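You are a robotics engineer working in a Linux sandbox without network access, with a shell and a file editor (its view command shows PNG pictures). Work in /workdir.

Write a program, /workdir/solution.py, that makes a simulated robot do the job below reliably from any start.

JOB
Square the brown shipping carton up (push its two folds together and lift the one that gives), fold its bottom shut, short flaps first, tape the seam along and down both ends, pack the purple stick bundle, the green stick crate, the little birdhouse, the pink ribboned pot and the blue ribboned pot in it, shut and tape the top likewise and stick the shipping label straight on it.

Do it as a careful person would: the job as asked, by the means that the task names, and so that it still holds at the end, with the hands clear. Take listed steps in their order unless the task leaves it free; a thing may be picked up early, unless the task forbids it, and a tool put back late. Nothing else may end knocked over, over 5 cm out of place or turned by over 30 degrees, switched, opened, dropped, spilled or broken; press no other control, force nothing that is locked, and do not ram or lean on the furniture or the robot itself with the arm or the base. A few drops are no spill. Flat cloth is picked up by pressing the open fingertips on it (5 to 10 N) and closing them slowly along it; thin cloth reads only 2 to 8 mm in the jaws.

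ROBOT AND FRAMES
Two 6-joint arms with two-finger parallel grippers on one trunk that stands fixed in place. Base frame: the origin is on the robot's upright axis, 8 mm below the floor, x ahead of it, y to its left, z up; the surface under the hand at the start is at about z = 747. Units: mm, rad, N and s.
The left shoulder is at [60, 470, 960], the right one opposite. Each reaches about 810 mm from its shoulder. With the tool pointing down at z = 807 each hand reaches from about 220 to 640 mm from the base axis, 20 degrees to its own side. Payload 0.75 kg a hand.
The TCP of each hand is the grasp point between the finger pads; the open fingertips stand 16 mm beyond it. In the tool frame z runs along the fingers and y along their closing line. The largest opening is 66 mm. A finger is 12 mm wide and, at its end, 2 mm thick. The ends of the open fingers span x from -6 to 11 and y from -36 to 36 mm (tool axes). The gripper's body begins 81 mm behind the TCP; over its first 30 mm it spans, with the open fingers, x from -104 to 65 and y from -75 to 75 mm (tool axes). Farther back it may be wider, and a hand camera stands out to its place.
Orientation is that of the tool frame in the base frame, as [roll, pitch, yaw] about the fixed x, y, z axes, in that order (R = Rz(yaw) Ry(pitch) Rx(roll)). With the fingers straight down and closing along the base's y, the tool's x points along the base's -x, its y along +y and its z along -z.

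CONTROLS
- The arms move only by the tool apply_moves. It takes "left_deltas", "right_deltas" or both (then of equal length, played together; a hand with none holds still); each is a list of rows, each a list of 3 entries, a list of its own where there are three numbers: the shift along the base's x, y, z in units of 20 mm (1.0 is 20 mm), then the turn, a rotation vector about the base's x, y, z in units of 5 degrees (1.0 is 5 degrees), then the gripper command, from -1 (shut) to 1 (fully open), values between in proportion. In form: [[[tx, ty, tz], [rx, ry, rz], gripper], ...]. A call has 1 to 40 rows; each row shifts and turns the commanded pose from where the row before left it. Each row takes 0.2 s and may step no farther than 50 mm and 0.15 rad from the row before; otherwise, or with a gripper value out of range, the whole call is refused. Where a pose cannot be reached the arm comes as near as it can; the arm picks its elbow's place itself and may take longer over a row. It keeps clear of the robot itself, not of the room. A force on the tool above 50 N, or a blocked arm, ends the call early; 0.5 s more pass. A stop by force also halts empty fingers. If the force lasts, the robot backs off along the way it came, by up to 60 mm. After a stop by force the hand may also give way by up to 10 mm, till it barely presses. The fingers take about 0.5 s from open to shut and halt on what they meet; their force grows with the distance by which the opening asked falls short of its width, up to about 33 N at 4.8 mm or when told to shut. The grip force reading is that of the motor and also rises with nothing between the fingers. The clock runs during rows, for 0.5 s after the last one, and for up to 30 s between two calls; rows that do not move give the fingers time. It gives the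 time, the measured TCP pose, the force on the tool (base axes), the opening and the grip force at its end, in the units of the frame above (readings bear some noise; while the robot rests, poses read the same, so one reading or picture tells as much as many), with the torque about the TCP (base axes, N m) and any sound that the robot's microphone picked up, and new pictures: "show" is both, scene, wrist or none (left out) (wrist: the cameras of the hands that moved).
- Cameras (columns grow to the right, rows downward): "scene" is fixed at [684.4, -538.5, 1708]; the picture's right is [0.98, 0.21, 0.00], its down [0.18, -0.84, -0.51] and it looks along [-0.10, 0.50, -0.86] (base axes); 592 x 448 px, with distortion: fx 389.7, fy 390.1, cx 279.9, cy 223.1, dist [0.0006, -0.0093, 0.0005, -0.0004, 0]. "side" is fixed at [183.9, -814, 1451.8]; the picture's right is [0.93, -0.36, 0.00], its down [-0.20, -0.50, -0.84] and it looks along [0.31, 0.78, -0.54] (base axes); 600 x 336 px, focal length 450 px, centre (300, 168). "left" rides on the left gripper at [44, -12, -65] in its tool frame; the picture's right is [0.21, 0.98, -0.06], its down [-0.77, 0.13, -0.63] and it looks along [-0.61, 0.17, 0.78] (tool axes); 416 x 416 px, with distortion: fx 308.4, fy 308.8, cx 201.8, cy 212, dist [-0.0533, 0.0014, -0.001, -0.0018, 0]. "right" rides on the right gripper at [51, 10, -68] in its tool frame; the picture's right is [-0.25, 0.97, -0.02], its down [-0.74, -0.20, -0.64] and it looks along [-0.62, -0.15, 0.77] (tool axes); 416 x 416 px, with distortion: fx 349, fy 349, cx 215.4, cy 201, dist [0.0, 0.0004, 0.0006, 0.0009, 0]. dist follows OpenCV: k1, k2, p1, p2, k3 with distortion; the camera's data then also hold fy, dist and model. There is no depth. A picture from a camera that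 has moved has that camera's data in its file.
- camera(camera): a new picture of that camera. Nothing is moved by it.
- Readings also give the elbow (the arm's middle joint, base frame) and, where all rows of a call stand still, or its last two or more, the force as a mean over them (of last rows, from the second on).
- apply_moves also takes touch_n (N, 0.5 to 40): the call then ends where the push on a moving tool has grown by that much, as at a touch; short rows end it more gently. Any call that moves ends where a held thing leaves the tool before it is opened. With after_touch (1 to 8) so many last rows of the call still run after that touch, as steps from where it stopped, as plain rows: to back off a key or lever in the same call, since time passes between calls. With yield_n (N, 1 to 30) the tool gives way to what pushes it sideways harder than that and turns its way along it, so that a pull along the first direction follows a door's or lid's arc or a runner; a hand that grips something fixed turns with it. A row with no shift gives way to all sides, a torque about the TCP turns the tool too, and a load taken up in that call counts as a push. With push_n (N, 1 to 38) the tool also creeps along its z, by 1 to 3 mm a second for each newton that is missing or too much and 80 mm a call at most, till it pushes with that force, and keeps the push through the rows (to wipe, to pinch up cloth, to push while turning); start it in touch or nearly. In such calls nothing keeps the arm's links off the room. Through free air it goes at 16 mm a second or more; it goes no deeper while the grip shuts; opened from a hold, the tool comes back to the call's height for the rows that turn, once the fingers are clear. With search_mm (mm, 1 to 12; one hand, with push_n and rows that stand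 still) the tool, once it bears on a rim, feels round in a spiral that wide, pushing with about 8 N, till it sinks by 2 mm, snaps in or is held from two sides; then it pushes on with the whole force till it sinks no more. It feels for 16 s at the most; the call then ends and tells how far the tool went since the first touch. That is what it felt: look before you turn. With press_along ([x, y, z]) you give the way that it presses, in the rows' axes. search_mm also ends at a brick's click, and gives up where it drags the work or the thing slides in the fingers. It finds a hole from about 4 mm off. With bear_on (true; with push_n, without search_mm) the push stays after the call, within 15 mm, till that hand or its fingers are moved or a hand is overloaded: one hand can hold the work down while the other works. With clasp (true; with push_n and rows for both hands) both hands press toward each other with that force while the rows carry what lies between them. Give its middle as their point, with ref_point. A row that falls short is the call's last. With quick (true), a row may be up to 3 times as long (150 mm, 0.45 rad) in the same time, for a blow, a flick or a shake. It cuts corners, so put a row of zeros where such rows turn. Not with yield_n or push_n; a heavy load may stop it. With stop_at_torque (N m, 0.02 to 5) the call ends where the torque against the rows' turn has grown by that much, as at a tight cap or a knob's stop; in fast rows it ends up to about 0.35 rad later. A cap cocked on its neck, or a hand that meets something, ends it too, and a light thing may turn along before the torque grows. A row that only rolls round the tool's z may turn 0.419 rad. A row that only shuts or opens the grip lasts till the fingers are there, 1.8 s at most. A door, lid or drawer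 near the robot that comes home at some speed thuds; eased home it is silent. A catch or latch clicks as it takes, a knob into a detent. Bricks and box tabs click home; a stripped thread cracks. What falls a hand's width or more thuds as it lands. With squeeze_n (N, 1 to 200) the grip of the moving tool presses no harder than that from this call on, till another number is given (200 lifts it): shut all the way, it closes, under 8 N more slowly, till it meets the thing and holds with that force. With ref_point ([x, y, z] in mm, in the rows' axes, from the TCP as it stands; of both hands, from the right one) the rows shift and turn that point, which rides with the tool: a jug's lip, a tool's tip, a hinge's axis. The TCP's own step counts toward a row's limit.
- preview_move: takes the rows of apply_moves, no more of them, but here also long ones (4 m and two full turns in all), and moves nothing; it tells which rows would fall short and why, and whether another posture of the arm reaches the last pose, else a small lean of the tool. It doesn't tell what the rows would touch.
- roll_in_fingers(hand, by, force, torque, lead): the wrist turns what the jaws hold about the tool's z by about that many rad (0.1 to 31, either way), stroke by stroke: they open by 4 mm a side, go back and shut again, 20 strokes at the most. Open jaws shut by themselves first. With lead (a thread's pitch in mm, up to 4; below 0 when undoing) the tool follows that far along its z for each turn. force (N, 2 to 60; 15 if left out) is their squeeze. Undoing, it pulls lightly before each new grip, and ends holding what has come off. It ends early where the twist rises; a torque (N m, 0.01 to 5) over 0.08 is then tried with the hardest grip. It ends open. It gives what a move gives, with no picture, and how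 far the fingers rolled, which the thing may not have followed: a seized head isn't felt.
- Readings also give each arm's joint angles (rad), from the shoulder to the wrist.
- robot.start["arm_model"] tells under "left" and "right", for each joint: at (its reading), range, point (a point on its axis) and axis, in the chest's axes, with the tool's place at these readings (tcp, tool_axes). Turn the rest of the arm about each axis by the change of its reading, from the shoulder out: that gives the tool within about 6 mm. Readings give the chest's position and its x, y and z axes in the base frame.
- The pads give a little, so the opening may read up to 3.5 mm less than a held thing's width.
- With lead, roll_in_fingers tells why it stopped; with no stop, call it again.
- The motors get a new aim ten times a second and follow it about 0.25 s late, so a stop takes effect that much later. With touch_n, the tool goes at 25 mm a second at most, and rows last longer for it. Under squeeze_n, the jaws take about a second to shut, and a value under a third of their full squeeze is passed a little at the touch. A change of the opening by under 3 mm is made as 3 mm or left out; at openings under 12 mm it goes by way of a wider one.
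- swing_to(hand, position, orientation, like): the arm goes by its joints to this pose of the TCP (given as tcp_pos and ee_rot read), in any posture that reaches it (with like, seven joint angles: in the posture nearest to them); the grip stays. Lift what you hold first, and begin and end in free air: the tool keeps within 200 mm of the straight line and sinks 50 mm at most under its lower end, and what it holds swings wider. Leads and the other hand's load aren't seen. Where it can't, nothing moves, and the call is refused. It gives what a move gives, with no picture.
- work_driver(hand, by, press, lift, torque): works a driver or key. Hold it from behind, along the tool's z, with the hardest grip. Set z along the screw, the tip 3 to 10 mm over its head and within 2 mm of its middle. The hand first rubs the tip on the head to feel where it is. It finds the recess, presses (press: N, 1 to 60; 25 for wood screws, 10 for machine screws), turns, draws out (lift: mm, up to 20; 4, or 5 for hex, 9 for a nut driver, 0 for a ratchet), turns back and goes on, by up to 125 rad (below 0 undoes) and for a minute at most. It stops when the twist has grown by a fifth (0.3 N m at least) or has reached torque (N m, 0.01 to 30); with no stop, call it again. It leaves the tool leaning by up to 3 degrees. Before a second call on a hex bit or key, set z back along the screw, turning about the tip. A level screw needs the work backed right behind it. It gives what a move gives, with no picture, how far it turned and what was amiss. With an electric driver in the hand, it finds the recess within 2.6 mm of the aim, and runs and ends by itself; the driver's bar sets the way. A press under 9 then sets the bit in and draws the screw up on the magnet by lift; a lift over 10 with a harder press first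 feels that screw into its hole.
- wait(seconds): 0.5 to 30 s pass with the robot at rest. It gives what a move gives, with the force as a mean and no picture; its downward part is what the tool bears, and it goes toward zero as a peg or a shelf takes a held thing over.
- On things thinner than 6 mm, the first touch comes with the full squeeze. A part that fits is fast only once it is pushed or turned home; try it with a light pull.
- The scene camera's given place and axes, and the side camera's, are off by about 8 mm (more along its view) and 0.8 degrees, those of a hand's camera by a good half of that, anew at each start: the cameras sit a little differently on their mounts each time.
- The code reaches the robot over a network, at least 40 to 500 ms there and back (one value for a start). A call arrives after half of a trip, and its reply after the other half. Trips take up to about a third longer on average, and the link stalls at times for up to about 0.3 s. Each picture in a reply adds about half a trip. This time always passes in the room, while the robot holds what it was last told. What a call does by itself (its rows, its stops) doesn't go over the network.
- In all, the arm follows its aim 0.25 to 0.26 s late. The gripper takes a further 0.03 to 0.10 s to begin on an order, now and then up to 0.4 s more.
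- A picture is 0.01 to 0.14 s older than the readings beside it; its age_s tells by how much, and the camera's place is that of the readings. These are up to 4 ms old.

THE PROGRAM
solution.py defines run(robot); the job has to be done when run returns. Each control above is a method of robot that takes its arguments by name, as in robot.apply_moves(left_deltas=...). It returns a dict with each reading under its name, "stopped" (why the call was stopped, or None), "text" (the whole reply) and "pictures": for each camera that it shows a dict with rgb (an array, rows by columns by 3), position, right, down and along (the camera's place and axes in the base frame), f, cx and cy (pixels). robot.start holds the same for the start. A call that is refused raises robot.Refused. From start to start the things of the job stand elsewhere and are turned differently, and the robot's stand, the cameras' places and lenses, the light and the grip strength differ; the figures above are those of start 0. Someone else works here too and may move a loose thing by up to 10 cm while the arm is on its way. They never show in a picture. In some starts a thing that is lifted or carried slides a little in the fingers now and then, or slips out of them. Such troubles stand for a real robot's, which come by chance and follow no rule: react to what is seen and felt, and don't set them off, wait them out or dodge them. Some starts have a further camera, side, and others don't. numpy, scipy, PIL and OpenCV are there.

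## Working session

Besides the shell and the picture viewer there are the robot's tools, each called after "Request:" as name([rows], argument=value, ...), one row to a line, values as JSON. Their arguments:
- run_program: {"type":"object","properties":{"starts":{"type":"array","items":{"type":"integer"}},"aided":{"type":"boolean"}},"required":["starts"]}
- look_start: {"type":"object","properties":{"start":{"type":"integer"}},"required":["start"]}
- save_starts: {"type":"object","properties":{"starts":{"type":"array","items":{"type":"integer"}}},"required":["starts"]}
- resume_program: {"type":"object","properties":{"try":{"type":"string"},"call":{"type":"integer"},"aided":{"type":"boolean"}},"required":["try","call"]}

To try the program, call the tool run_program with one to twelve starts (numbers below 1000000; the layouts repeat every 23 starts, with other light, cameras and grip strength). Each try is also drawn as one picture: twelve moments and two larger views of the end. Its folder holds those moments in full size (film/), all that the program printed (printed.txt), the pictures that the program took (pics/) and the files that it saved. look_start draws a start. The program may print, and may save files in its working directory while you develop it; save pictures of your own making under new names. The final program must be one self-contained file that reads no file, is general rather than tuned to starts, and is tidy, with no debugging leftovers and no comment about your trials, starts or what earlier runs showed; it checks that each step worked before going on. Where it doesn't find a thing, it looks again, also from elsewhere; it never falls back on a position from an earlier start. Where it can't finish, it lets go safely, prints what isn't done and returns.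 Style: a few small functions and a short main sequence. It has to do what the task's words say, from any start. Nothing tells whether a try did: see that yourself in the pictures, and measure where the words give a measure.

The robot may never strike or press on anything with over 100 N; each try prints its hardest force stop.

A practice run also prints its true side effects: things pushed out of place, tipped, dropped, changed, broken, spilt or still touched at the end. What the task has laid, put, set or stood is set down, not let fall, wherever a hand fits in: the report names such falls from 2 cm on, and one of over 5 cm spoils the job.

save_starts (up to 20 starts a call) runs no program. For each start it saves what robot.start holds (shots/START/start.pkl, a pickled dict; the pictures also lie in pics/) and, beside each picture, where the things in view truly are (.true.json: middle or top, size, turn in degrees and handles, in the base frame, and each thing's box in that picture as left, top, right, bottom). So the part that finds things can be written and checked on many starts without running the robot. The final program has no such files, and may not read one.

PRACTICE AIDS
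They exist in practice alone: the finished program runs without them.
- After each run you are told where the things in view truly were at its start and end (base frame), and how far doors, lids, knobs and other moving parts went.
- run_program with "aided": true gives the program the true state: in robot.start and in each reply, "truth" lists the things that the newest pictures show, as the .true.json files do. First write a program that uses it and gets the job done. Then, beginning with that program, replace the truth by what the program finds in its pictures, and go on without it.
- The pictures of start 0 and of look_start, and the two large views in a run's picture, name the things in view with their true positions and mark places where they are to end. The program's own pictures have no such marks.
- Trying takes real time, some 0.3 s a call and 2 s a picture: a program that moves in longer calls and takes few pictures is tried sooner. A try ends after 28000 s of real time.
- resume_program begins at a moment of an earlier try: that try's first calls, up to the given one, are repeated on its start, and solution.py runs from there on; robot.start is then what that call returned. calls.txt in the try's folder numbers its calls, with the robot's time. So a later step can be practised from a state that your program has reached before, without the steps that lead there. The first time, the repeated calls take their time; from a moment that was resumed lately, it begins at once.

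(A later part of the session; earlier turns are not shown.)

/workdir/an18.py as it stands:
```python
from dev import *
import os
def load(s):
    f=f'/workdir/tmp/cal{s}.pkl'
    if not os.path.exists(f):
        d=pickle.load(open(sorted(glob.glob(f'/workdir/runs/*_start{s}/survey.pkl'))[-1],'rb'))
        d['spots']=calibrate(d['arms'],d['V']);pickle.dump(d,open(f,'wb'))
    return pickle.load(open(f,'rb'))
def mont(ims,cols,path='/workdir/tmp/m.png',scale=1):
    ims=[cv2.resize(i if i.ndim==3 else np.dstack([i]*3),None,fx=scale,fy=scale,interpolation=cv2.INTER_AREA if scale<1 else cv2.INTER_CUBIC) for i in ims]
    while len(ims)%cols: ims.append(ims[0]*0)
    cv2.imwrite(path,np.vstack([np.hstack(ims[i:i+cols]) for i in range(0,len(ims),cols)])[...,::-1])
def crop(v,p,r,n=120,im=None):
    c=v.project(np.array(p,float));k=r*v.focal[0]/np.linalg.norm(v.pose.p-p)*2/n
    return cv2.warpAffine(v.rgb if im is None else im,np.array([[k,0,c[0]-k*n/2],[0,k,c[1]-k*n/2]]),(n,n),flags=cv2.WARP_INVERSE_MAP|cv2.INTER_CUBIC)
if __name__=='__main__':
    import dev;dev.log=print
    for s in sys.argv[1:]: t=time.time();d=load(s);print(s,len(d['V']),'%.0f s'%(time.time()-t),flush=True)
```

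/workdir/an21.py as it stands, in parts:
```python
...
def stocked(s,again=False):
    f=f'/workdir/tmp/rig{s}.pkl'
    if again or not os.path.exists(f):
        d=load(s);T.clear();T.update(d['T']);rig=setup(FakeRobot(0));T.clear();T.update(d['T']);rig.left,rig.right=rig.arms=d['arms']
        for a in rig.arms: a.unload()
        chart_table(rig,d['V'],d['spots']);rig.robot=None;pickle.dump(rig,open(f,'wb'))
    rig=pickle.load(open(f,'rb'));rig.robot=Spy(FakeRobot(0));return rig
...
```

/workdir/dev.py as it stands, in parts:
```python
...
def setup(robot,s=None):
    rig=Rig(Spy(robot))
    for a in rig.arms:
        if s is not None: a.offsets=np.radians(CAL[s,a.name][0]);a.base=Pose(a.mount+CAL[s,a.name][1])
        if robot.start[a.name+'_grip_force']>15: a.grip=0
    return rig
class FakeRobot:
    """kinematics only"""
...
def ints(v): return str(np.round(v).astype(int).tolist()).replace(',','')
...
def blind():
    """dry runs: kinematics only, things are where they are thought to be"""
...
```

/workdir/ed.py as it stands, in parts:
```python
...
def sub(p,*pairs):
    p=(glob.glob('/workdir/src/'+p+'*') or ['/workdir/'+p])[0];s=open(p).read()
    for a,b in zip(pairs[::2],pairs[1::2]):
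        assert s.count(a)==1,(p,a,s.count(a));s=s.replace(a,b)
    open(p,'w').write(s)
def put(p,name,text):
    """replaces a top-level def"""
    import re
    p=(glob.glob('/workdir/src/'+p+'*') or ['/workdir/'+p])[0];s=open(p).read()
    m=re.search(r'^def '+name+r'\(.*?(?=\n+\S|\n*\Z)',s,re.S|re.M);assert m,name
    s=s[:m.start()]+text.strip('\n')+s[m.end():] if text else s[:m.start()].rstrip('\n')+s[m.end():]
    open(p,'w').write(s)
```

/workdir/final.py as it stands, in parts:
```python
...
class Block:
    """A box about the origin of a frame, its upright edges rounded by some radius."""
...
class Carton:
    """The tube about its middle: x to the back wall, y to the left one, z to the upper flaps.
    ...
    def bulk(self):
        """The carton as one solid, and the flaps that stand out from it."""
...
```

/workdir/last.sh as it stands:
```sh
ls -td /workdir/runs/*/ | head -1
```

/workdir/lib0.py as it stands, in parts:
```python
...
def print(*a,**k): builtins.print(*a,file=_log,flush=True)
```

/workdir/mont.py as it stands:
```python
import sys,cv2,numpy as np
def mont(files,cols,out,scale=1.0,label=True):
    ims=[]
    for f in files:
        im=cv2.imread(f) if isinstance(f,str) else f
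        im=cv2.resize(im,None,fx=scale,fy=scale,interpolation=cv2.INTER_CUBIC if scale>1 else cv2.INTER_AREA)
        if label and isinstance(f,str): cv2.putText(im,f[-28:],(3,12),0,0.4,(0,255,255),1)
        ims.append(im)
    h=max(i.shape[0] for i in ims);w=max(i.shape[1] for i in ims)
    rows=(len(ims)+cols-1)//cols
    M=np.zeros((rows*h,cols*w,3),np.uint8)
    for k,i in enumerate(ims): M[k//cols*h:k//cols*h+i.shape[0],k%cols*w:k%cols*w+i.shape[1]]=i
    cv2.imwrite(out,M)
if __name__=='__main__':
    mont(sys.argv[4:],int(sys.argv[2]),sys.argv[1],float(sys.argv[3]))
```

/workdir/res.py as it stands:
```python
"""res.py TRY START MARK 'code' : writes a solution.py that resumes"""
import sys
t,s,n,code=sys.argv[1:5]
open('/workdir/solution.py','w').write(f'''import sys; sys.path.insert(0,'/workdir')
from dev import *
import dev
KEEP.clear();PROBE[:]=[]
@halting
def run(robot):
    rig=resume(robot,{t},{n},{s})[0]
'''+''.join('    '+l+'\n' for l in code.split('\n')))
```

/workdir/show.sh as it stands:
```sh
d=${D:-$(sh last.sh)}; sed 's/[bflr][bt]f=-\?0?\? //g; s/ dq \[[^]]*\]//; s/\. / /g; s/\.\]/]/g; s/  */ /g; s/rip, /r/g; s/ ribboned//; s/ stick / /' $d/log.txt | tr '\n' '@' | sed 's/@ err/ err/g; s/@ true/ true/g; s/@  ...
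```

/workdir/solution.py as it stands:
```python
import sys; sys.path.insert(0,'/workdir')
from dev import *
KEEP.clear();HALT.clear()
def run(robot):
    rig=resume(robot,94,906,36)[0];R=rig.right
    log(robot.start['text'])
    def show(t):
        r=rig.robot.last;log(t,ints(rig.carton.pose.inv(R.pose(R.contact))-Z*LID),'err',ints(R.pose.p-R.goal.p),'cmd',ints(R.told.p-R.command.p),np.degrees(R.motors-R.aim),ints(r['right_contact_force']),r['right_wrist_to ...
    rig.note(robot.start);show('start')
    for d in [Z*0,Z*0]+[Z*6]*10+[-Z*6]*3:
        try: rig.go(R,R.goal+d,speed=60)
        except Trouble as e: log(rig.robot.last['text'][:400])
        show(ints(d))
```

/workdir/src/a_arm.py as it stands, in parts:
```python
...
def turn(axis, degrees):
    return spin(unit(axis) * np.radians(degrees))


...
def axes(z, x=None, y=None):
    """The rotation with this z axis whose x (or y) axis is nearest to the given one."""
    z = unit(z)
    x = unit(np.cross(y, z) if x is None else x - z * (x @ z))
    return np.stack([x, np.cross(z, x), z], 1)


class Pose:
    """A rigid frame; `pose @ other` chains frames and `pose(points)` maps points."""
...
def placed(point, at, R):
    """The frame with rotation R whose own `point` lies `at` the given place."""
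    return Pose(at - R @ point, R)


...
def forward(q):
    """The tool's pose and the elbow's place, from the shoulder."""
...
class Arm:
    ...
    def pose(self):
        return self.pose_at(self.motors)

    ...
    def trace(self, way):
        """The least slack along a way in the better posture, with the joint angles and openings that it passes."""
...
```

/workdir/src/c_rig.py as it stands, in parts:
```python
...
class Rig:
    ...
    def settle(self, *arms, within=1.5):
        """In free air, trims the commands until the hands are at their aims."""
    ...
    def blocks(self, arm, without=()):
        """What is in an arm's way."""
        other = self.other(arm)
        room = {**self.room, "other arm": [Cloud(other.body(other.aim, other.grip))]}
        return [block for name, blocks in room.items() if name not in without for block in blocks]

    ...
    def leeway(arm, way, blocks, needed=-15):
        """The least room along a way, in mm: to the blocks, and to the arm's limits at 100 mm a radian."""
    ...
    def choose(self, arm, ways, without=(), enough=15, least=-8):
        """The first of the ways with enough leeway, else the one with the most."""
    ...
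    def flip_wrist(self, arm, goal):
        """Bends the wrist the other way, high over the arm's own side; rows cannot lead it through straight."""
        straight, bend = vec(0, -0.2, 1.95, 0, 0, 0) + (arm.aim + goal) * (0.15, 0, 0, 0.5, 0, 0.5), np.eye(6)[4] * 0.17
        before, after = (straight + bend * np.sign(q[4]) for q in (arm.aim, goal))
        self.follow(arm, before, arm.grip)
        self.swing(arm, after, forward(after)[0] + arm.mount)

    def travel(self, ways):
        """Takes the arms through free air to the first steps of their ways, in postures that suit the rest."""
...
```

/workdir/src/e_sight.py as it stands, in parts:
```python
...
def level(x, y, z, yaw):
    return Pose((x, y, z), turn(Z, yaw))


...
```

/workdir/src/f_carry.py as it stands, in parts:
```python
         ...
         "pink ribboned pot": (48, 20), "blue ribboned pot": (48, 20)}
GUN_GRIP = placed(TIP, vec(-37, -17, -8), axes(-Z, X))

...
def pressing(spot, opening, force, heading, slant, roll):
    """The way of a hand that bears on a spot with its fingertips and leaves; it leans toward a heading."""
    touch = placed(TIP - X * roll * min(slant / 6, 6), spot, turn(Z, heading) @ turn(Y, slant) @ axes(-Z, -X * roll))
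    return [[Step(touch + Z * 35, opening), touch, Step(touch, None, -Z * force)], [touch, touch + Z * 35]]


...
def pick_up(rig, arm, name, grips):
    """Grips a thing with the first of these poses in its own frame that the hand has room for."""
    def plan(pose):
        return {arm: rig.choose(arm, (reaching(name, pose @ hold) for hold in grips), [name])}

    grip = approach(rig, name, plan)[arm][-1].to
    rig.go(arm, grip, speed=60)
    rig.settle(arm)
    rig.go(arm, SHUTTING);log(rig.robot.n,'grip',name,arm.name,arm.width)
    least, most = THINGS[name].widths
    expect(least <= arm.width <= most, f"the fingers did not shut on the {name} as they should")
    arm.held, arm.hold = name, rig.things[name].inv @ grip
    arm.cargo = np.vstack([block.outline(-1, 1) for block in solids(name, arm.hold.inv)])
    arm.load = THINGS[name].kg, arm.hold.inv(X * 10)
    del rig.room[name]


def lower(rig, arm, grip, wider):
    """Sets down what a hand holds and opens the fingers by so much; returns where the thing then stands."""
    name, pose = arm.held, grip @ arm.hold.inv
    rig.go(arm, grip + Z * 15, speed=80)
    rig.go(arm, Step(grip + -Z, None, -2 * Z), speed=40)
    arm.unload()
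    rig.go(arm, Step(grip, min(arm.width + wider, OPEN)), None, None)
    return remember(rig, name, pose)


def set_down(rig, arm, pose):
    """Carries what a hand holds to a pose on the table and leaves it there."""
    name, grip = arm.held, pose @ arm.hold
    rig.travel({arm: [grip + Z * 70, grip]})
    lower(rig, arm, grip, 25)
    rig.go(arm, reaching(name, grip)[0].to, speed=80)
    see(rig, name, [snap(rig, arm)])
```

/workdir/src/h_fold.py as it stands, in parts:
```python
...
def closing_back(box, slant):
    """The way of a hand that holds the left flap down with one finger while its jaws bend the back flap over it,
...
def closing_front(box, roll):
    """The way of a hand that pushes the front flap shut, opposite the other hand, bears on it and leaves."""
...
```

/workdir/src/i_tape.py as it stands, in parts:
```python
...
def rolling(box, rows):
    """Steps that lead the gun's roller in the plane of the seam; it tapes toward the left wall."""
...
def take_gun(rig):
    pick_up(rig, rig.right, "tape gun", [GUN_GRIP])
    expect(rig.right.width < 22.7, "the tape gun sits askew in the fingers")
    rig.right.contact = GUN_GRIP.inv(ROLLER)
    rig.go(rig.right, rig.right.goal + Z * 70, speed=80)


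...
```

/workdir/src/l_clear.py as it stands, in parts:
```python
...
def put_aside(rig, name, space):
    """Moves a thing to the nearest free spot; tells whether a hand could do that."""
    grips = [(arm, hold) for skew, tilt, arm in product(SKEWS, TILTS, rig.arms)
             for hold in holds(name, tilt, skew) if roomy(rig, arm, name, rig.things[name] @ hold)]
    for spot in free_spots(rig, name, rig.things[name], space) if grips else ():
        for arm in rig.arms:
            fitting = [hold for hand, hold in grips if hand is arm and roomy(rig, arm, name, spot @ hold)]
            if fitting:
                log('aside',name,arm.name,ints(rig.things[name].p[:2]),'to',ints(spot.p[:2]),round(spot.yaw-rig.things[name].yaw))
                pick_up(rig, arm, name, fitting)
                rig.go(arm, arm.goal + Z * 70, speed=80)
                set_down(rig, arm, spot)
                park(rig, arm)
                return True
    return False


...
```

```bash
cd /workdir && cat an25.py both.sh; cat > an32.py <<'E'
from dev import *
rig=setup(FakeRobot(0));L,R=rig.arms
rig.room={"table": [Block(Pose((500, 0, 690)), (2000, 2000, 100))],"stand": [Block(Pose((0, 0, 735)), (360, 1400, 200))]}
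for x,y,yaw in [(380,-28,33),(380,-28,42),(375,-60,38),(375,-60,44),(370,-85,33),(370,-85,38),(350,-80,38),(350,-60,42),(400,-70,40)]:
  for z in (52,136):
    box=Carton(level(x,y,740+z,yaw),upper=(0,50,0,95));out=[]
    for slant in (52,58,64):
        least,rows=L.trace(closing_back(box,slant));q=np.degrees([r[0] for r in rows])
        out.append('%d: %.2f q5 %d..%d'%(slant,least,q[:,4].min(),q[:,4].max()))
    B=rig.blocks(R,['other arm'])
    print(x,y,yaw,z,*out,'| front %d'%max(rig.leeway(R,closing_front(box,r),B) for r in ROLLS),'tape %d'%rig.leeway(R,rolling(box,UP_FIRST_END+TO_MIDDLE+TO_LAST_END+ONTO_LAST_END+DOWN_LAST_END+TEARING_OFF+RETURNING),B),
      'aside %d'%max(rig.leeway(L,pressing(box.pose((57, 45, LID)), OPEN, 20, box.pose.yaw + 30, slant, -1),B) for slant in (50, 58, 42)))
E
python3 an32.py
```

```text
from an21 import *
blind()
for s in sys.argv[1:]:
    rig=stocked(s);rig.heard=[];rig.bound_for=None;rig.place,rig.gun_home=level(380,-28,rig.table.pose.p[2],33),rig.things['tape gun']
    o=[];dev.log=lambda *a:o.append(' '.join(map(str,a))) if not {'grip','flap','topple','   roller','   pinch','   end','tints'}&set(map(str,a[:2])) else 0
    dev.break_open=lambda rig,flat,h:rig.both(squeezing(flat,BREAKING)) or True
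    def prep(rig):
        g=make_room(rig);sv=dev.overlook;dev.overlook=lambda *a:(remember(rig,'flat carton',g),sv(*a))[1];slide_flat(rig,g);dev.overlook=sv
    for what,step in JOB[1:int(os.environ.get('N',99))]:
        t=time.time()
        try: step(rig);time.time()-t>8 and o.append('<%s %.0f>'%(step.__name__,time.time()-t))
        except Trouble as e: o.append('TROUBLE %s %s'%(e,[l.name+str(l.lineno) for l in traceback.extract_tb(e.__traceback__)][1:]));break
    print(s,'; '.join(o).replace('   views ','v').replace(' ribboned','').replace(' stick',''),flush=True)
export OMP_NUM_THREADS=1; (python3 $1 ${2:-0 1 2 3 4 5} > tmp/o1 2>&1 &  python3 $1 ${3:-6 7 8 9 10 11} > tmp/o2 2>&1; wait); cat tmp/o1 tmp/o2
380 -28 33 52 52: 0.13 q5 -48..-5 58: 0.29 q5 -51..-13 64: 0.29 q5 -55..-20 | front 29 tape 17 aside 29
380 -28 33 136 52: -1.14 q5 -40..-3 58: 0.12 q5 -40..-5 64: 0.28 q5 -42..-9 | front 29 tape 29 aside 29
380 -28 42 52 52: -0.07 q5 -53..-1 58: 0.22 q5 -55..-7 64: 0.30 q5 -58..-17 | front 29 tape 18 aside 29
380 -28 42 136 52: -0.04 q5 1..49 58: -0.02 q5 2..48 64: -0.04 q5 -49..-1 | front 29 tape 29 aside 29
375 -60 38 52 52: -0.10 q5 -50..0 58: 0.14 q5 -52..-5 64: 0.30 q5 -55..-16 | front 29 tape 18 aside 29
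375 -60 38 136 52: -0.02 q5 1..46 58: -0.07 q5 -45..-1 64: -0.06 q5 -45..-1 | front 29 tape 29 aside 29
375 -60 44 52 52: 0.20 q5 7..55 58: 0.29 q5 -55..-9 64: 0.29 q5 -57..-18 | front 29 tape 18 aside 29
375 -60 44 136 52: 0.21 q5 7..53 58: 0.24 q5 7..51 64: 0.27 q5 -50..-8 | front 29 tape 29 aside 29
370 -85 33 52 52: -0.13 q5 -47..-1 58: 0.19 q5 -48..-6 64: 0.30 q5 -51..-15 | front 29 tape 18 aside 29
370 -85 33 136 52: 0.03 q5 2..42 58: -1.29 q5 6..15 64: 0.08 q5 -41..-4 | front 29 tape 29 aside 29
370 -85 38 52 52: -0.04 q5 1..50 58: 0.09 q5 -51..-4 64: 0.30 q5 -53..-14 | front 29 tape 18 aside 29
370 -85 38 136 52: 0.03 q5 2..47 58: -0.03 q5 1..45 64: -0.04 q5 -45..-1 | front 29 tape 29 aside 29
350 -80 38 52 52: 0.04 q5 3..52 58: 0.17 q5 -53..-6 64: 0.30 q5 -56..-16 | front 29 tape 18 aside 29
350 -80 38 136 52: 0.04 q5 3..49 58: 0.04 q5 3..48 64: 0.04 q5 -47..-3 | front 29 tape 29 aside 29
350 -60 42 52 52: 0.19 q5 7..55 58: 0.29 q5 -56..-10 64: 0.30 q5 -59..-19 | front 29 tape 18 aside 29
350 -60 42 136 52: 0.20 q5 7..53 58: 0.24 q5 8..52 64: 0.26 q5 -51..-8 | front 29 tape 29 aside 29
400 -70 40 52 52: -0.31 q5 -49..0 58: 0.07 q5 -50..-3 64: 0.30 q5 -53..-14 | front 29 tape 18 aside 29
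400 -70 40 136 52: 0.03 q5 2..46 58: -0.31 q5 -44..0 64: -0.31 q5 -44..-1 | front 29 tape 29 aside 29
```

```bash
cd /workdir && rm -rf src_old5 && cp -r src src_old7 && cat ed.py && python3 - <<'E'
from ed import *
sub('f_','''    del rig.room[name]

''','''    del rig.room[name]


def lifting(rig, arm, pose):
    """The way up of a hand with its load. Held level, the gun would sag in the fingers, so it is first tipped on edge."""
    grip, edge = pose @ arm.hold, vec(0, -61, -29)
    if arm.held in GOODS:
        return [grip + Z * 15, grip + Z * 70]
    ways = ([pose @ placed(edge, edge + Z * up, turn(X, angle * part)) @ arm.hold for part, up in ((0.1, 0), (0.5, 0), (1, 0), (1, 70))]
            for angle in (55, 40, -40, 25, 0))
    return rig.choose(arm, ways, ["table"], 0, -15)


def lift(rig, arm):
    rig.go(arm, lifting(rig, arm, rig.things[arm.held]), speed=80)

''','''    rig.go(arm, grip + Z * 15, speed=80)
''','','''    rig.travel({arm: [grip + Z * 70, grip]})
''','''    way = lifting(rig, arm, pose)[::-1]
    rig.travel({arm: way})
    rig.go(arm, way, speed=80)
''')
sub('i_','    rig.go(rig.right, rig.right.goal + Z * 70, speed=80)\n','    lift(rig, rig.right)\n')
sub('l_','rig.go(arm, arm.goal + Z * 70, speed=80)','lift(rig, arm)')
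sub('j_','rig.go(arm, arm.goal + Z * 70, speed=80)','lift(rig, arm)','''    rig.settle(arm)
''','''    rig.settle(arm)
    rig.go(arm, down + Z * 15, speed=80)
''')
E
grep -n "lift\b" src/*.py | cut -c1-120
python3 res.py 94 40 138 "R=rig.right
for x,d,p,n in [(-37,-8,0,200),(-37,-8,0,24),(-33,-11,10,24),(-29,-12,20,24)]:
    G=dev.GUN_GRIP=placed(TIP,vec(x,-17,d),turn(Y,-p)@axes(-Z,X));log('GRIP',x,d,p,n)
    rig.robot.apply_moves(right_deltas=[[[0,0,0],[0,0,0],1]],squeeze_n=n)
    try:
        take_gun(rig);gun_in_hand(rig);qs(rig)
        rig.travel({R:rolling(Carton(level(370,-65,872,50)),UP_FIRST_END+TO_MIDDLE+TO_LAST_END)});gun_in_hand(rig)
        set_down(rig,R,rig.gun_home)
    except Trouble as e: log('T',e);let_go(rig,[R])"
```

```text
import glob
def sub(p,*pairs):
    p=(glob.glob('/workdir/src/'+p+'*') or ['/workdir/'+p])[0];s=open(p).read()
    for a,b in zip(pairs[::2],pairs[1::2]):
        assert s.count(a)==1,(p,a,s.count(a));s=s.replace(a,b)
    open(p,'w').write(s)
def put(p,name,text):
    """replaces a top-level def"""
    import re
    p=(glob.glob('/workdir/src/'+p+'*') or ['/workdir/'+p])[0];s=open(p).read()
    m=re.search(r'^def '+name+r'\(.*?(?=\n+\S|\n*\Z)',s,re.S|re.M);assert m,name
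    s=s[:m.start()]+text.strip('\n')+s[m.end():] if text else s[:m.start()].rstrip('\n')+s[m.end():]
    open(p,'w').write(s)
src/a_arm.py:117:    lift = np.arctan2(np.hypot(*wrist[:2]), wrist[2])
src/a_arm.py:118:    lift -= np.arctan2(FOREARM * np.sin(bend), UPPER_ARM + FOREARM * np.cos(bend))
src/a_arm.py:120:    M = (spin(Z * waist) @ spin(Y * (lift + bend))).T @ pose.R
src/a_arm.py:121:    return [vec(waist, lift - ELBOW_CRANK, bend + ELBOW_CRANK, np.arctan2(s * M[1, 2], s * M[0, 2]),
src/f_carry.py:101:def lift(rig, arm):
src/g_square.py:17:        return [Step(flat @ placed(NAIL, fold + vec(0, side * gap, lift), turn(X, -side * tilt) @ tur
src/g_square.py:19:                for side, fold, tilt, lift in zip((1, -1), folds, (lean, 8), lifts)]
src/g_square.py:60:    for lift in (5, 100):
src/g_square.py:61:        rig.both(beside_folds(flat, 0, 12, (lift, lift)))
src/g_square.py:152:    bear, lift = rig.choose(left, (pressing(box.pose((-60, 30, LID)), 30, 22, box.pose.yaw + 90, *st
src/g_square.py:156:    reach_carton(rig, {right: [near, take, lay, leave], left: [bear, lift]})
src/g_square.py:161:    rig.go(left, lift)
src/i_tape.py:29:    lift(rig, rig.right)
src/j_pack.py:63:    lift(rig, arm)
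src/k_label.py:39:    lift = dab(rig, spot, 0, (30, 15))
src/k_label.py:43:    rig.go(left, lift)
src/l_clear.py:76:                lift(rig, arm)
src/l_clear.py:106:        bear, lift = pressing(start(spot), 50, 7, 120 * arm.side, slant, roll)
src/l_clear.py:107:        return [bear, [carried_along(bear[-1], motion) for motion in motions], carried_along(lift, mo
```

Request:
resume_program(try="095_start40", call=138, aided=true)

```text
start 40: the program ran to its end; ended at 455 s after 41 calls; force stops 0; side effects: none; picture: runs/098_start40/film.png
truly, at the start (base frame, mm): brown shipping carton middle [445.0, 88.0, 736.0], turned -83.0 degrees; purple stick bundle middle [526.0, 286.0, 747.0], turned 154.0 degrees; brown shipping carton inside top [400.0, 82.0, 823.0], turned -83.0 degrees; green stick crate middle [582.0, 342.0, 751.0], turned 142.0 degrees; little birdhouse middle [645.0, 234.0, 766.0], turned 29.0 degrees; pink ribboned pot middle [732.0, 263.0, 765.0], turned 120.0 degrees; blue ribboned pot middle [416.0, 310.0, 765.0], turned 159.0 degrees; shipping label middle [658.0, -364.0, 810.0], turned -120.0 degrees; brown shipping carton back bottom flap middle [372.0, -92.0, 746.0], turned to 0.0 degrees (shut 90.0, open 0.0); brown shipping carton back wall middle [465.0, -81.0, 746.0], turned to 178.0 degrees (shut 90.0, open 0.0); brown shipping carton front bottom flap middle [351.0, 76.0, 736.0], turned to 0.0 degrees (shut 90.0, open 0.0); brown shipping carton left bottom flap middle [351.0, 112.0, 743.0], turned to 0.0 degrees (shut 90.0, open 0.0); brown shipping carton left wall middle [440.0, 123.0, 743.0], turned to 2.0 degrees (shut 90.0, open 0.0); brown shipping carton back top flap middle [558.0, -70.0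, 746.0], turned to 0.0 degrees (shut 90.0, open 0.0); brown shipping carton front top flap middle [538.0, 99.0, 736.0], turned to 0.0 degrees (shut 90.0, open 0.0); brown shipping carton left top flap middle [530.0, 133.0, 743.0], turned to 0.0 degrees (shut 90.0, open 0.0)
truly, at the end (base frame, mm): brown shipping carton middle [445.0, 88.0, 736.0], turned -83.0 degrees; purple stick bundle middle [526.0, 286.0, 747.0], turned 154.0 degrees; brown shipping carton inside top [400.0, 82.0, 823.0], turned -83.0 degrees; green stick crate middle [582.0, 342.0, 751.0], turned 142.0 degrees; little birdhouse middle [645.0, 234.0, 766.0], turned 29.0 degrees; pink ribboned pot middle [732.0, 263.0, 765.0], turned 120.0 degrees; blue ribboned pot middle [416.0, 310.0, 765.0], turned 159.0 degrees; shipping label middle [657.0, -364.0, 810.0], turned -120.0 degrees; teal satin reel middle [429.0, -553.0, 743.0], turned -94.0 degrees; brown shipping carton back bottom flap middle [372.0, -92.0, 746.0], turned to 0.0 degrees (shut 90.0, open 0.0); orange satin reel middle [429.0, -632.0, 743.0], turned -94.0 degrees; brown shipping carton back wall middle [465.0, -81.0, 746.0], turned to 178.0 degrees (shut 90.0, open 0.0); label feeder middle [680.0, -377.0, 772.0], turned -120.0 degrees; brown shipping carton back top flap middle [558.0, -70.0, 746.0], turned to 0.0 degrees (shut 90.0, open 0.0); brown shipping carton front bottom flap middle [351.0, 76.0, 736.0], turned to 0.0 degrees (shut 90.0, open 0.0); ribbon post middle [415.0, -737.0, 789.0], turned -94.0 degrees
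truly, parts that move: brown shipping carton back bottom flap turns from 90 (shut) to 0 (open) degrees: 0 at the start, 0 to 0 on the way, 0 at the end; brown shipping carton back wall turns from 90 (shut) to 0 (open) degrees: 178 at the start, 178 to 178 on the way, 178 at the end; brown shipping carton front bottom flap turns from 90 (shut) to 0 (open) degrees: 0 at the start, 0 to 0 on the way, 0 at the end; brown shipping carton left bottom flap turns from 90 (shut) to 0 (open) degrees: 0 at the start, 0 to 0 on the way, 0 at the end; brown shipping carton left wall turns from 90 (shut) to 0 (open) degrees: 2 at the start, 2 to 2 on the way, 2 at the end; brown shipping carton back top flap turns from 90 (shut) to 0 (open) degrees: 0 at the start, 0 to 0 on the way, 0 at the end; brown shipping carton front top flap turns from 90 (shut) to 0 (open) degrees: 0 at the start, 0 to 0 on the way, 0 at the end; brown shipping carton left top flap turns from 90 (shut) to 0 (open) degrees: 0 at the start, 0 to 0 on the way, 0 at the end
```

```bash
cd /workdir && sh show.sh
```

```text
GRIP -37 -8 0 200
142 saw tape gun [419 -335 765] 11 0.94 err [0 1]
146 grip tape gun right 21.7
T the right arm cannot reach [ 387 -362 777]
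GRIP -37 -8 0 24 ~ thud
159 saw tape gun [439 -333 765] -27 0.00 err [-156 106]
163 saw+ tape gun [584 -257 765] 115 0.00 err [-10 182]
163 saw+ tape gun [584 -257 765] 115 0.00 err [-10 182]
163 saw+ tape gun [584 -257 765] 115 0.00 err [-10 182]
T the tape gun is not to be seen
GRIP -33 -11 10 24
T the right arm has no room for its work
GRIP -29 -12 20 24
T the right arm has no room for its work
```

```bash
cd /workdir && tail -45 runs/098_start40/calls.txt | head -24 | tr '\n' ';'; ls runs/098_start40/pics runs/098_start40/film | tr '\n' ' '; python3 mont.py tmp/m.png 4 0.7 $(ls runs/098_start40/film/* | head -8)
```

```text
135 329.4 s apply_moves;136 330.4 s apply_moves;137 330.6 s camera;138 335.9 s apply_moves;139 336.8 s apply_moves;140 345.4 s apply_moves;141 346.4 s apply_moves;142 346.6 s camera;143 349.2 s apply_moves;144 350.2 s apply_moves;145 352.3 s apply_moves;146 354.7 s apply_moves;147 357.3 s apply_moves;148 363.5 s apply_moves;149 364.8 s swing_to;150 371.6 s apply_moves;151 372.6 s apply_moves;152 376.3 s apply_moves;153 377.5 s apply_moves;154 385.5 s apply_moves;155 386.8 s swing_to;156 393.2 s apply_moves;157 394.2 s apply_moves;158 395.1 s apply_moves;runs/098_start40/film: 00_331s.png 01_349s.png 02_349s.png 03_372s.png 04_372s.png 05_393s.png 06_393s.png 07_415s.png 08_415s.png 09_440s.png 10_440s.png 11_455s.png  runs/098_start40/pics: 174_right.json 174_right.png 194_right.json 194_right.png 198_left.json 198_left.png 
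```

View /workdir/tmp/m.png

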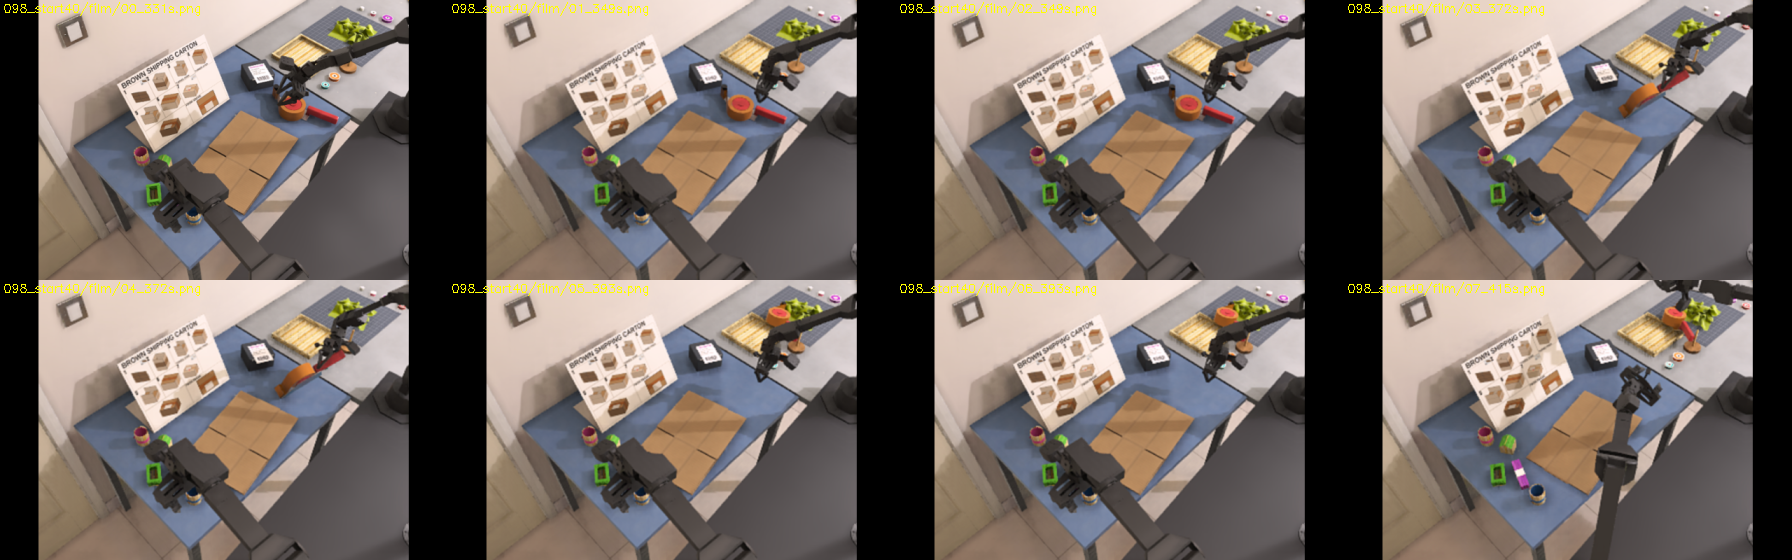

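```bash
cd /workdir && python3 - <<'E'
from ed import *
put('f_','lifting','''
def lifting(rig, arm, pose):
    """The way up of a hand with its load. Held level, the gun would sag in the fingers, so it is tipped on its roller first."""
    def tipped(steepness, angle):
        return pose @ placed(GUN_CORNER, GUN_CORNER, turn(X - Z * steepness, angle)) @ arm.hold

    grip = pose @ arm.hold
    if arm.held not in GOODS:
        ways = ([grip, *(tipped(steepness, angle * part) for part in (0.3, 0.65, 1)), tipped(steepness, angle) + Z * 60]
                for angle, steepness in product((65, 45, 25), (0.4, 0.8, 0)))
        with suppress(Trouble):
            return rig.choose(arm, ways, ["table"], -5, -6)
    return [grip + Z * 15, grip + Z * 70]
''')
sub('f_','def lift(rig','def hoist(rig')
sub('i_','lift(rig','hoist(rig');sub('l_','lift(rig','hoist(rig');sub('j_','lift(rig','hoist(rig')
sub('c_','''        straight, bend = vec(0, -0.2, 1.95, 0, 0, 0) + (arm.aim + goal) * (0.15, 0, 0, 0.5, 0, 0.5), np.eye(6)[4] * 0.17
        before, after = (straight + bend * np.sign(q[4]) for q in (arm.aim, goal))
''','''        middle = (arm.aim + goal) / 2
        before, after = (vec(0.3 * middle[0], -0.2, 1.95, 0.9 * arm.aim[3], 0.17 * np.sign(q[4]), middle[5]) for q in (arm.aim, goal))
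''')
E
cat > an33.py <<'E'
from an21 import *
blind()
for s in sys.argv[1:]:
    rig=stocked(s);rig.heard=[];R=rig.right;dev.log=lambda *a:0;z=rig.table.pose.p[2]
    box=Carton(level(385,-68,z+136,52),upper=SHUT);del rig.room['flat carton'];rig.room['carton']=box.bulk()
    load=[];old=Rig.play
    def play(self,tracks): load.extend(-forward(r[0])[0].R[2,2] for r in tracks.get(R,[]));old(self,tracks)
    try:
        take_gun(rig);q=R.aim;Rig.play=play
        rig.travel({R:rolling(box,UP_FIRST_END+TO_MIDDLE+TO_LAST_END)});a=max(load);b=load[0];load.clear()
        rig.go(R,rolling(box,RETURNING[-1:]));rig.travel({R:lifting(rig,R,rig.things['tape gun'])[::-1]})
        print(s,ints(rig.things['tape gun'].p[:2]),round(rig.things['tape gun'].yaw),ints(np.degrees(q)),'%.2f %.2f back %.2f'%(b,a,max(load)))
    except Trouble as e: print(s,ints(rig.things['tape gun'].p[:2]),round(rig.things['tape gun'].yaw),e)
    Rig.play=old
E
sh both.sh an33.py "0 1 2 3 4 5 6 7 8 9 10 11" "12 13 14 15 16 17 18 19 20 21 22"
```

```text
Traceback (most recent call last):
  File "/workdir/an33.py", line 9, in <module>
    take_gun(rig);q=R.aim;Rig.play=play
    ~~~~~~~~^^^^^
  File "/workdir/src/i_tape.py", line 29, in take_gun
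    hoist(rig, rig.right)
    ~~~~~^^^^^^^^^^^^^^^^
  File "/workdir/src/f_carry.py", line 106, in hoist
    rig.go(arm, lifting(rig, arm, rig.things[arm.held]), speed=80)
                ~~~~~~~^^^^^^^^^^^^^^^^^^^^^^^^^^^^^^^^
  File "/workdir/src/f_carry.py", line 101, in lifting
    return rig.choose(arm, ways, ["table"], -5, -6)
           ~~~~~~~~~~^^^^^^^^^^^^^^^^^^^^^^^^^^^^^^
  File "/workdir/src/c_rig.py", line 117, in choose
    for way in ways:
               ^^^^
  File "/workdir/src/f_carry.py", line 98, in <genexpr>
    ways = ([grip, *(tipped(steepness, angle * part) for part in (0.3, 0.65, 1)), tipped(steepness, angle) + Z * 60]
            ^^^^^^^^^^^^^^^^^^^^^^^^^^^^^^^^^^^^^^^^^^^^^^^^^^^^^^^^^^^^^^^^^^^^^^^^^^^^^^^^^^^^^^^^^^^^^^^^^^^^^^^^
  File "/workdir/src/f_carry.py", line 98, in <genexpr>
    ways = ([grip, *(tipped(steepness, angle * part) for part in (0.3, 0.65, 1)), tipped(steepness, angle) + Z * 60]
                     ~~~~~~^^^^^^^^^^^^^^^^^^^^^^^^^
  File "/workdir/src/f_carry.py", line 94, in tipped
    return pose @ placed(GUN_CORNER, GUN_CORNER, turn(X - Z * steepness, angle)) @ arm.hold
                         ^^^^^^^^^^
NameError: name 'GUN_CORNER' is not defined
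Traceback (most recent call last):
  File "/workdir/an33.py", line 9, in <module>
    take_gun(rig);q=R.aim;Rig.play=play
    ~~~~~~~~^^^^^
  File "/workdir/src/i_tape.py", line 29, in take_gun
    hoist(rig, rig.right)
    ~~~~~^^^^^^^^^^^^^^^^
  File "/workdir/src/f_carry.py", line 106, in hoist
    rig.go(arm, lifting(rig, arm, rig.things[arm.held]), speed=80)
                ~~~~~~~^^^^^^^^^^^^^^^^^^^^^^^^^^^^^^^^
  File "/workdir/src/f_carry.py", line 101, in lifting
    return rig.choose(arm, ways, ["table"], -5, -6)
           ~~~~~~~~~~^^^^^^^^^^^^^^^^^^^^^^^^^^^^^^
  File "/workdir/src/c_rig.py", line 117, in choose
    for way in ways:
               ^^^^
  File "/workdir/src/f_carry.py", line 98, in <genexpr>
    ways = ([grip, *(tipped(steepness, angle * part) for part in (0.3, 0.65, 1)), tipped(steepness, angle) + Z * 60]
            ^^^^^^^^^^^^^^^^^^^^^^^^^^^^^^^^^^^^^^^^^^^^^^^^^^^^^^^^^^^^^^^^^^^^^^^^^^^^^^^^^^^^^^^^^^^^^^^^^^^^^^^^
  File "/workdir/src/f_carry.py", line 98, in <genexpr>
    ways = ([grip, *(tipped(steepness, angle * part) for part in (0.3, 0.65, 1)), tipped(steepness, angle) + Z * 60]
                     ~~~~~~^^^^^^^^^^^^^^^^^^^^^^^^^
  File "/workdir/src/f_carry.py", line 94, in tipped
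    return pose @ placed(GUN_CORNER, GUN_CORNER, turn(X - Z * steepness, angle)) @ arm.hold
                         ^^^^^^^^^^
NameError: name 'GUN_CORNER' is not defined
```

```bash
cd /workdir && python3 - <<'E'
from ed import *
sub('f_','GUN_GRIP = placed(TIP, vec(-37, -17, -8), axes(-Z, X))','GUN_GRIP, GUN_CORNER = placed(TIP, vec(-37, -17, -8), axes(-Z, X)), vec(140, -61, -29)')
E
sh both.sh an33.py "0 1 2 3 4 5 6 7 8 9 10 11" "12 13 14 15 16 17 18 19 20 21 22"; cat an21.py | head -30
```

```text
0 [432 -357] 55 [-4 39 83 38 107 145] 0.49 0.84 back 1.00
1 [402 -386] 15 the right arm has no room for its work
2 [436 -189] 89 the right arm has no room for its work
3 [439 -306] -13 [14 10 119 50 34 -157] 0.80 0.80 back 0.80
4 [426 -380] 7 the right arm has no room for its work
5 [439 -315] -30 [18 9 125 31 26 -146] 0.90 0.90 back 0.90
6 [389 -519] -18 [-11 4 132 1 45 -175] 1.00 1.00 back 1.00
7 [480 -296] -7 [18 21 106 25 44 -155] 0.93 0.93 back 0.94
8 [470 -362] -8 [9 16 111 25 46 -163] 0.94 0.94 back 0.95
9 [462 -440] -18 [-2 13 117 26 42 -163] 0.94 0.94 back 0.95
10 [466 -330] -21 [11 12 117 49 31 -151] 0.80 0.80 back 0.83
11 [435 -253] 49 [27 21 105 -4 56 153] 1.00 1.00 back 1.00
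12 [428 -463] 43 [-19 38 87 34 105 136] 0.51 0.86 back 1.00
13 [454 -267] 4 [22 18 107 21 52 -158] 0.95 0.96 back 0.97
14 [382 -354] 6 [19 6 129 -2 44 -167] 1.00 1.00 back 1.00
15 [454 -237] 2 the right arm has no room for its work
16 [424 -357] 12 the right arm has no room for its work
17 [422 -336] 11 [18 12 119 1 49 -171] 1.00 1.00 back 1.00
18 [366 -332] -49 [26 -3 142 12 18 -105] 0.92 0.92 back 0.92
19 [426 -344] 0 [18 12 119 1 49 -163] 1.00 1.00 back 1.00
20 [426 -252] 37 [28 18 107 0 55 169] 1.00 1.00 back 1.00
21 [422 -422] 53 [-13 38 84 38 106 135] 0.49 0.84 back 1.00
22 [421 -336] 17 the right arm cannot reach [ 391. -364.  782.]
from an18 import *
import dev
def stocked(s,again=False):
    f=f'/workdir/tmp/rig{s}.pkl'
    if again or not os.path.exists(f):
        d=load(s);T.clear();T.update(d['T']);rig=setup(FakeRobot(0));T.clear();T.update(d['T']);rig.left,rig.right=rig.arms=d['arms']
        for a in rig.arms: a.unload()
        chart_table(rig,d['V'],d['spots']);rig.robot=None;pickle.dump(rig,open(f,'wb'))
    rig=pickle.load(open(f,'rb'));rig.robot=Spy(FakeRobot(0));return rig
def ortho(V,z,k=2.5):
    P=grid(np.arange(900,100,-k),np.arange(620,-620,-k),(z,)).reshape(int(800/k),-1,3);tot=0;W=1e-9
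    for v in V:
        m=v.project(P).astype(np.float32);w=cv2.remap(np.float32(classified(v)!=SHADES.index('dark')),m,None,cv2.INTER_LINEAR)*((v.pose.p[2]-z)/np.linalg.norm(v.pose.p-P,axis=-1))**40
        tot=tot+cv2.remap(v.rgb,m,None,cv2.INTER_LINEAR)/v.camera.grey*48*w[...,None];W=W+w
    return (tot/W[...,None]).clip(0,255).astype(np.uint8)
def px(p,k=2.5): return ((vec(620,900)-np.asarray(p)[...,1::-1])/k).astype(np.int32)
def draw(im,blocks,c):
    for b in blocks: cv2.polylines(im,[cv2.convexHull(px(b.outline(-1,1)))],True,c)
if __name__=='__main__':
  for s in sys.argv[1:]:
    o=[];dev.log=lambda *a:a[0]!='cal' and o.append(a[2][:2]+' '+a[5]+a[6][3:]);rig=stocked(s,True);print(s,T['gauge']['g'],*o)
    d=load(s)
    for a in d['arms']: balance(a.camera,d['V'])
    im=ortho(d['V'],rig.table.pose.p[2]);draw(im,[rig.table],(255,255,0));draw(im,sum(rig.room.values(),[]),(255,0,0));draw(im,Carton(level(380,-28,0,33)).bulk(),(0,255,0));cv2.putText(im,s,(5,20),0,.7,(0,0,255),2);cv2.imwrite(f'tmp/top{s}.png',im[...,::-1])
```

```bash
cd /workdir && python3 res.py 94 40 138 "R=rig.right
rig.robot.apply_moves(right_deltas=[[[0,0,0],[0,0,0],1]],squeeze_n=26)
for x,d,p in [(-37,-8,0),(-33,-8,0),(-33,3,0),(-38,-17,0),(-42,-26,0),(-32,-10,10),(-29,-12,20),(-32,-20,15),(-29,-25,25)]:
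    G=dev.GUN_GRIP=placed(TIP,vec(x,-17,d),turn(Y,-p)@axes(-Z,X));log('GRIP',x,d,p)
    try:
        pick_up(rig,R,'tape gun',[G]);g=R.goal;gun_in_hand(rig);log('F',rig.robot.last['right_grip_force'])
        rig.go(R,g+Z*175,speed=50);gun_in_hand(rig)
        rig.go(R,g+Z*10,speed=60);g=level(420,-345,765,0)@G;rig.go(R,g+Z*5);lower(rig,R,g,25);rig.go(R,reaching('tape gun',g)[0].to,speed=80)
    except Trouble as e: log('T',e);R.unload();rig.go(R,Step(R.goal+Z*30,OPEN))"
```

```text
(no output)
```

Request:
resume_program(try="098_start40", call=138, aided=true)

```text
start 40: the program ran to its end; ended at 605 s after 164 calls; force stops 0; side effects: none; picture: runs/099_start40/film.png
truly, at the start (base frame, mm): brown shipping carton middle [445.0, 88.0, 736.0], turned -83.0 degrees; purple stick bundle middle [526.0, 286.0, 747.0], turned 154.0 degrees; brown shipping carton inside top [400.0, 82.0, 823.0], turned -83.0 degrees; green stick crate middle [582.0, 342.0, 751.0], turned 142.0 degrees; little birdhouse middle [645.0, 234.0, 766.0], turned 29.0 degrees; pink ribboned pot middle [732.0, 263.0, 765.0], turned 120.0 degrees; blue ribboned pot middle [416.0, 310.0, 765.0], turned 159.0 degrees; shipping label middle [658.0, -364.0, 810.0], turned -120.0 degrees; brown shipping carton back bottom flap middle [372.0, -92.0, 746.0], turned to 0.0 degrees (shut 90.0, open 0.0); brown shipping carton back wall middle [465.0, -81.0, 746.0], turned to 178.0 degrees (shut 90.0, open 0.0); brown shipping carton front bottom flap middle [351.0, 76.0, 736.0], turned to 0.0 degrees (shut 90.0, open 0.0); brown shipping carton left bottom flap middle [351.0, 112.0, 743.0], turned to 0.0 degrees (shut 90.0, open 0.0); brown shipping carton left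 wall middle [440.0, 123.0, 743.0], turned to 2.0 degrees (shut 90.0, open 0.0); brown shipping carton back top flap middle [558.0, -70.0, 746.0], turned to 0.0 degrees (shut 90.0, open 0.0); brown shipping carton front top flap middle [538.0, 99.0, 736.0], turned to 0.0 degrees (shut 90.0, open 0.0); brown shipping carton left top flap middle [530.0, 133.0, 743.0], turned to 0.0 degrees (shut 90.0, open 0.0)
truly, at the end (base frame, mm): brown shipping carton middle [445.0, 88.0, 736.0], turned -83.0 degrees; purple stick bundle middle [526.0, 286.0, 747.0], turned 154.0 degrees; brown shipping carton inside top [400.0, 82.0, 823.0], turned -83.0 degrees; green stick crate middle [582.0, 342.0, 751.0], turned 142.0 degrees; little birdhouse middle [645.0, 234.0, 766.0], turned 29.0 degrees; pink ribboned pot middle [732.0, 263.0, 765.0], turned 120.0 degrees; blue ribboned pot middle [416.0, 310.0, 765.0], turned 159.0 degrees; shipping label middle [658.0, -364.0, 810.0], turned -120.0 degrees; red tape gun middle [424.0, -343.0, 764.0], turned 0.0 degrees; teal satin reel middle [429.0, -553.0, 743.0], turned -94.0 degrees; brown shipping carton right bottom flap middle [380.0, -127.0, 739.0], turned to -0.0 degrees (shut 90.0, open 0.0); brown shipping carton back bottom flap middle [372.0, -92.0, 746.0], turned to 0.0 degrees (shut 90.0, open 0.0); orange satin reel middle [429.0, -632.0, 743.0], turned -94.0 degrees; brown shipping carton back wall middle [465.0, -81.0, 746.0], turned to 178.0 degrees (shut 90.0, open 0.0); label feeder middle [680.0, -377.0, 772.0], turned -120.0 degrees; brown shipping carton back top flap middle [558.0, -70.0, 746.0], turned to 0.0 degrees (shut 90.0, open 0.0)
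truly, parts that move: brown shipping carton back bottom flap turns from 90 (shut) to 0 (open) degrees: 0 at the start, 0 to 0 on the way, 0 at the end; brown shipping carton back wall turns from 90 (shut) to 0 (open) degrees: 178 at the start, 178 to 178 on the way, 178 at the end; brown shipping carton front bottom flap turns from 90 (shut) to 0 (open) degrees: 0 at the start, 0 to 0 on the way, 0 at the end; brown shipping carton left bottom flap turns from 90 (shut) to 0 (open) degrees: 0 at the start, 0 to 0 on the way, 0 at the end; brown shipping carton left wall turns from 90 (shut) to 0 (open) degrees: 2 at the start, 2 to 2 on the way, 2 at the end; brown shipping carton back top flap turns from 90 (shut) to 0 (open) degrees: 0 at the start, 0 to 0 on the way, 0 at the end; brown shipping carton front top flap turns from 90 (shut) to 0 (open) degrees: 0 at the start, 0 to 0 on the way, 0 at the end; brown shipping carton left top flap turns from 90 (shut) to 0 (open) degrees: 0 at the start, 0 to 0 on the way, 0 at the end
```

```bash
cd /workdir && sh show.sh | grep -v " saw" | tr '\n' ' ' | sed 's/GRIP/\nGRIP/g; s/gun True centre//g; s/grip tape gun right//g'
```

```text
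GRIP -37 -8 0 146  21.7   [0 0 2] dip 0 swing -1 F 26.4   [-7 1 -26] dip -44 swing 3 
GRIP -33 -8 0 165  21.7   [-1 0 -1] dip -0 swing -1 F 26.4   [-5 1 -20] dip -36 swing 2 
GRIP -33 3 0 182  21.7   [1 1 3] dip 0 swing -1 F 26.5   [-7 1 -15] dip -31 swing 2 
GRIP -38 -17 0 201  21.8   [-1 2 0] dip -0 swing -0 F 26.4   [-4 1 -32] dip -46 swing 4 
GRIP -42 -26 0 219  21.8   [0 0 0] dip -0 swing -1 F 26.2   [2 1 -36] dip -46 swing 4 
GRIP -32 -10 10 237  21.7   [0 1 0] dip 0 swing -1 F 26.5   [-4 0 -24] dip -40 swing 2 
GRIP -29 -12 20 258  21.7   [0 1 0] dip 0 swing -0 F 26.0   [-2 1 -19] dip -35 swing 2 
GRIP -32 -20 15 275  21.8   [-2 1 -1] dip -0 swing -1 F 27.1   [2 1 -22] dip -35 swing 2 
GRIP -29 -25 25 294  21.8   [1 1 0] dip 0 swing -0 F 26.8   [5 1 -22] dip -26 swing 1 
```

```bash
cd /workdir && python3 res.py 94 40 138 "R=rig.right
sq=lambda n:rig.robot.apply_moves(right_deltas=[[[0,0,0],[0,0,0],-1]]*3,squeeze_n=n)
def dip():
    rig.robot.camera(camera='right');g=T['red tape gun'];return g['centre'][2]-g['handles'][0][2]
for x,d,p in [(-34,-8,0),(-31,-8,0),(-28,-8,0),(-25,-8,0),(-31,2,0),(-27,2,0),(-33,-18,0),(-30,-18,0),(-28,-24,12),(-33,-25,0)]:
    G=dev.GUN_GRIP=placed(TIP,vec(x,-17,d),turn(Y,-p)@axes(-Z,X));log('GRIP',x,d,p)
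    try:
        pick_up(rig,R,'tape gun',[G]);g=R.goal;gun_in_hand(rig)
        rig.go(R,g+Z*30,speed=20)
        for n in (200,29,26,23,20,17):
            sq(n);e=dip();log(n,e)
            if e<-10: break
        sq(200);g=level(420,-345,765,0)@G;rig.go(R,g+Z*5);lower(rig,R,g,25);rig.go(R,reaching('tape gun',g)[0].to,speed=80)
    except Trouble as e: log('T',e);sq(200);R.unload();rig.go(R,Step(R.goal+Z*30,OPEN))"
```

```text
(no output)
```

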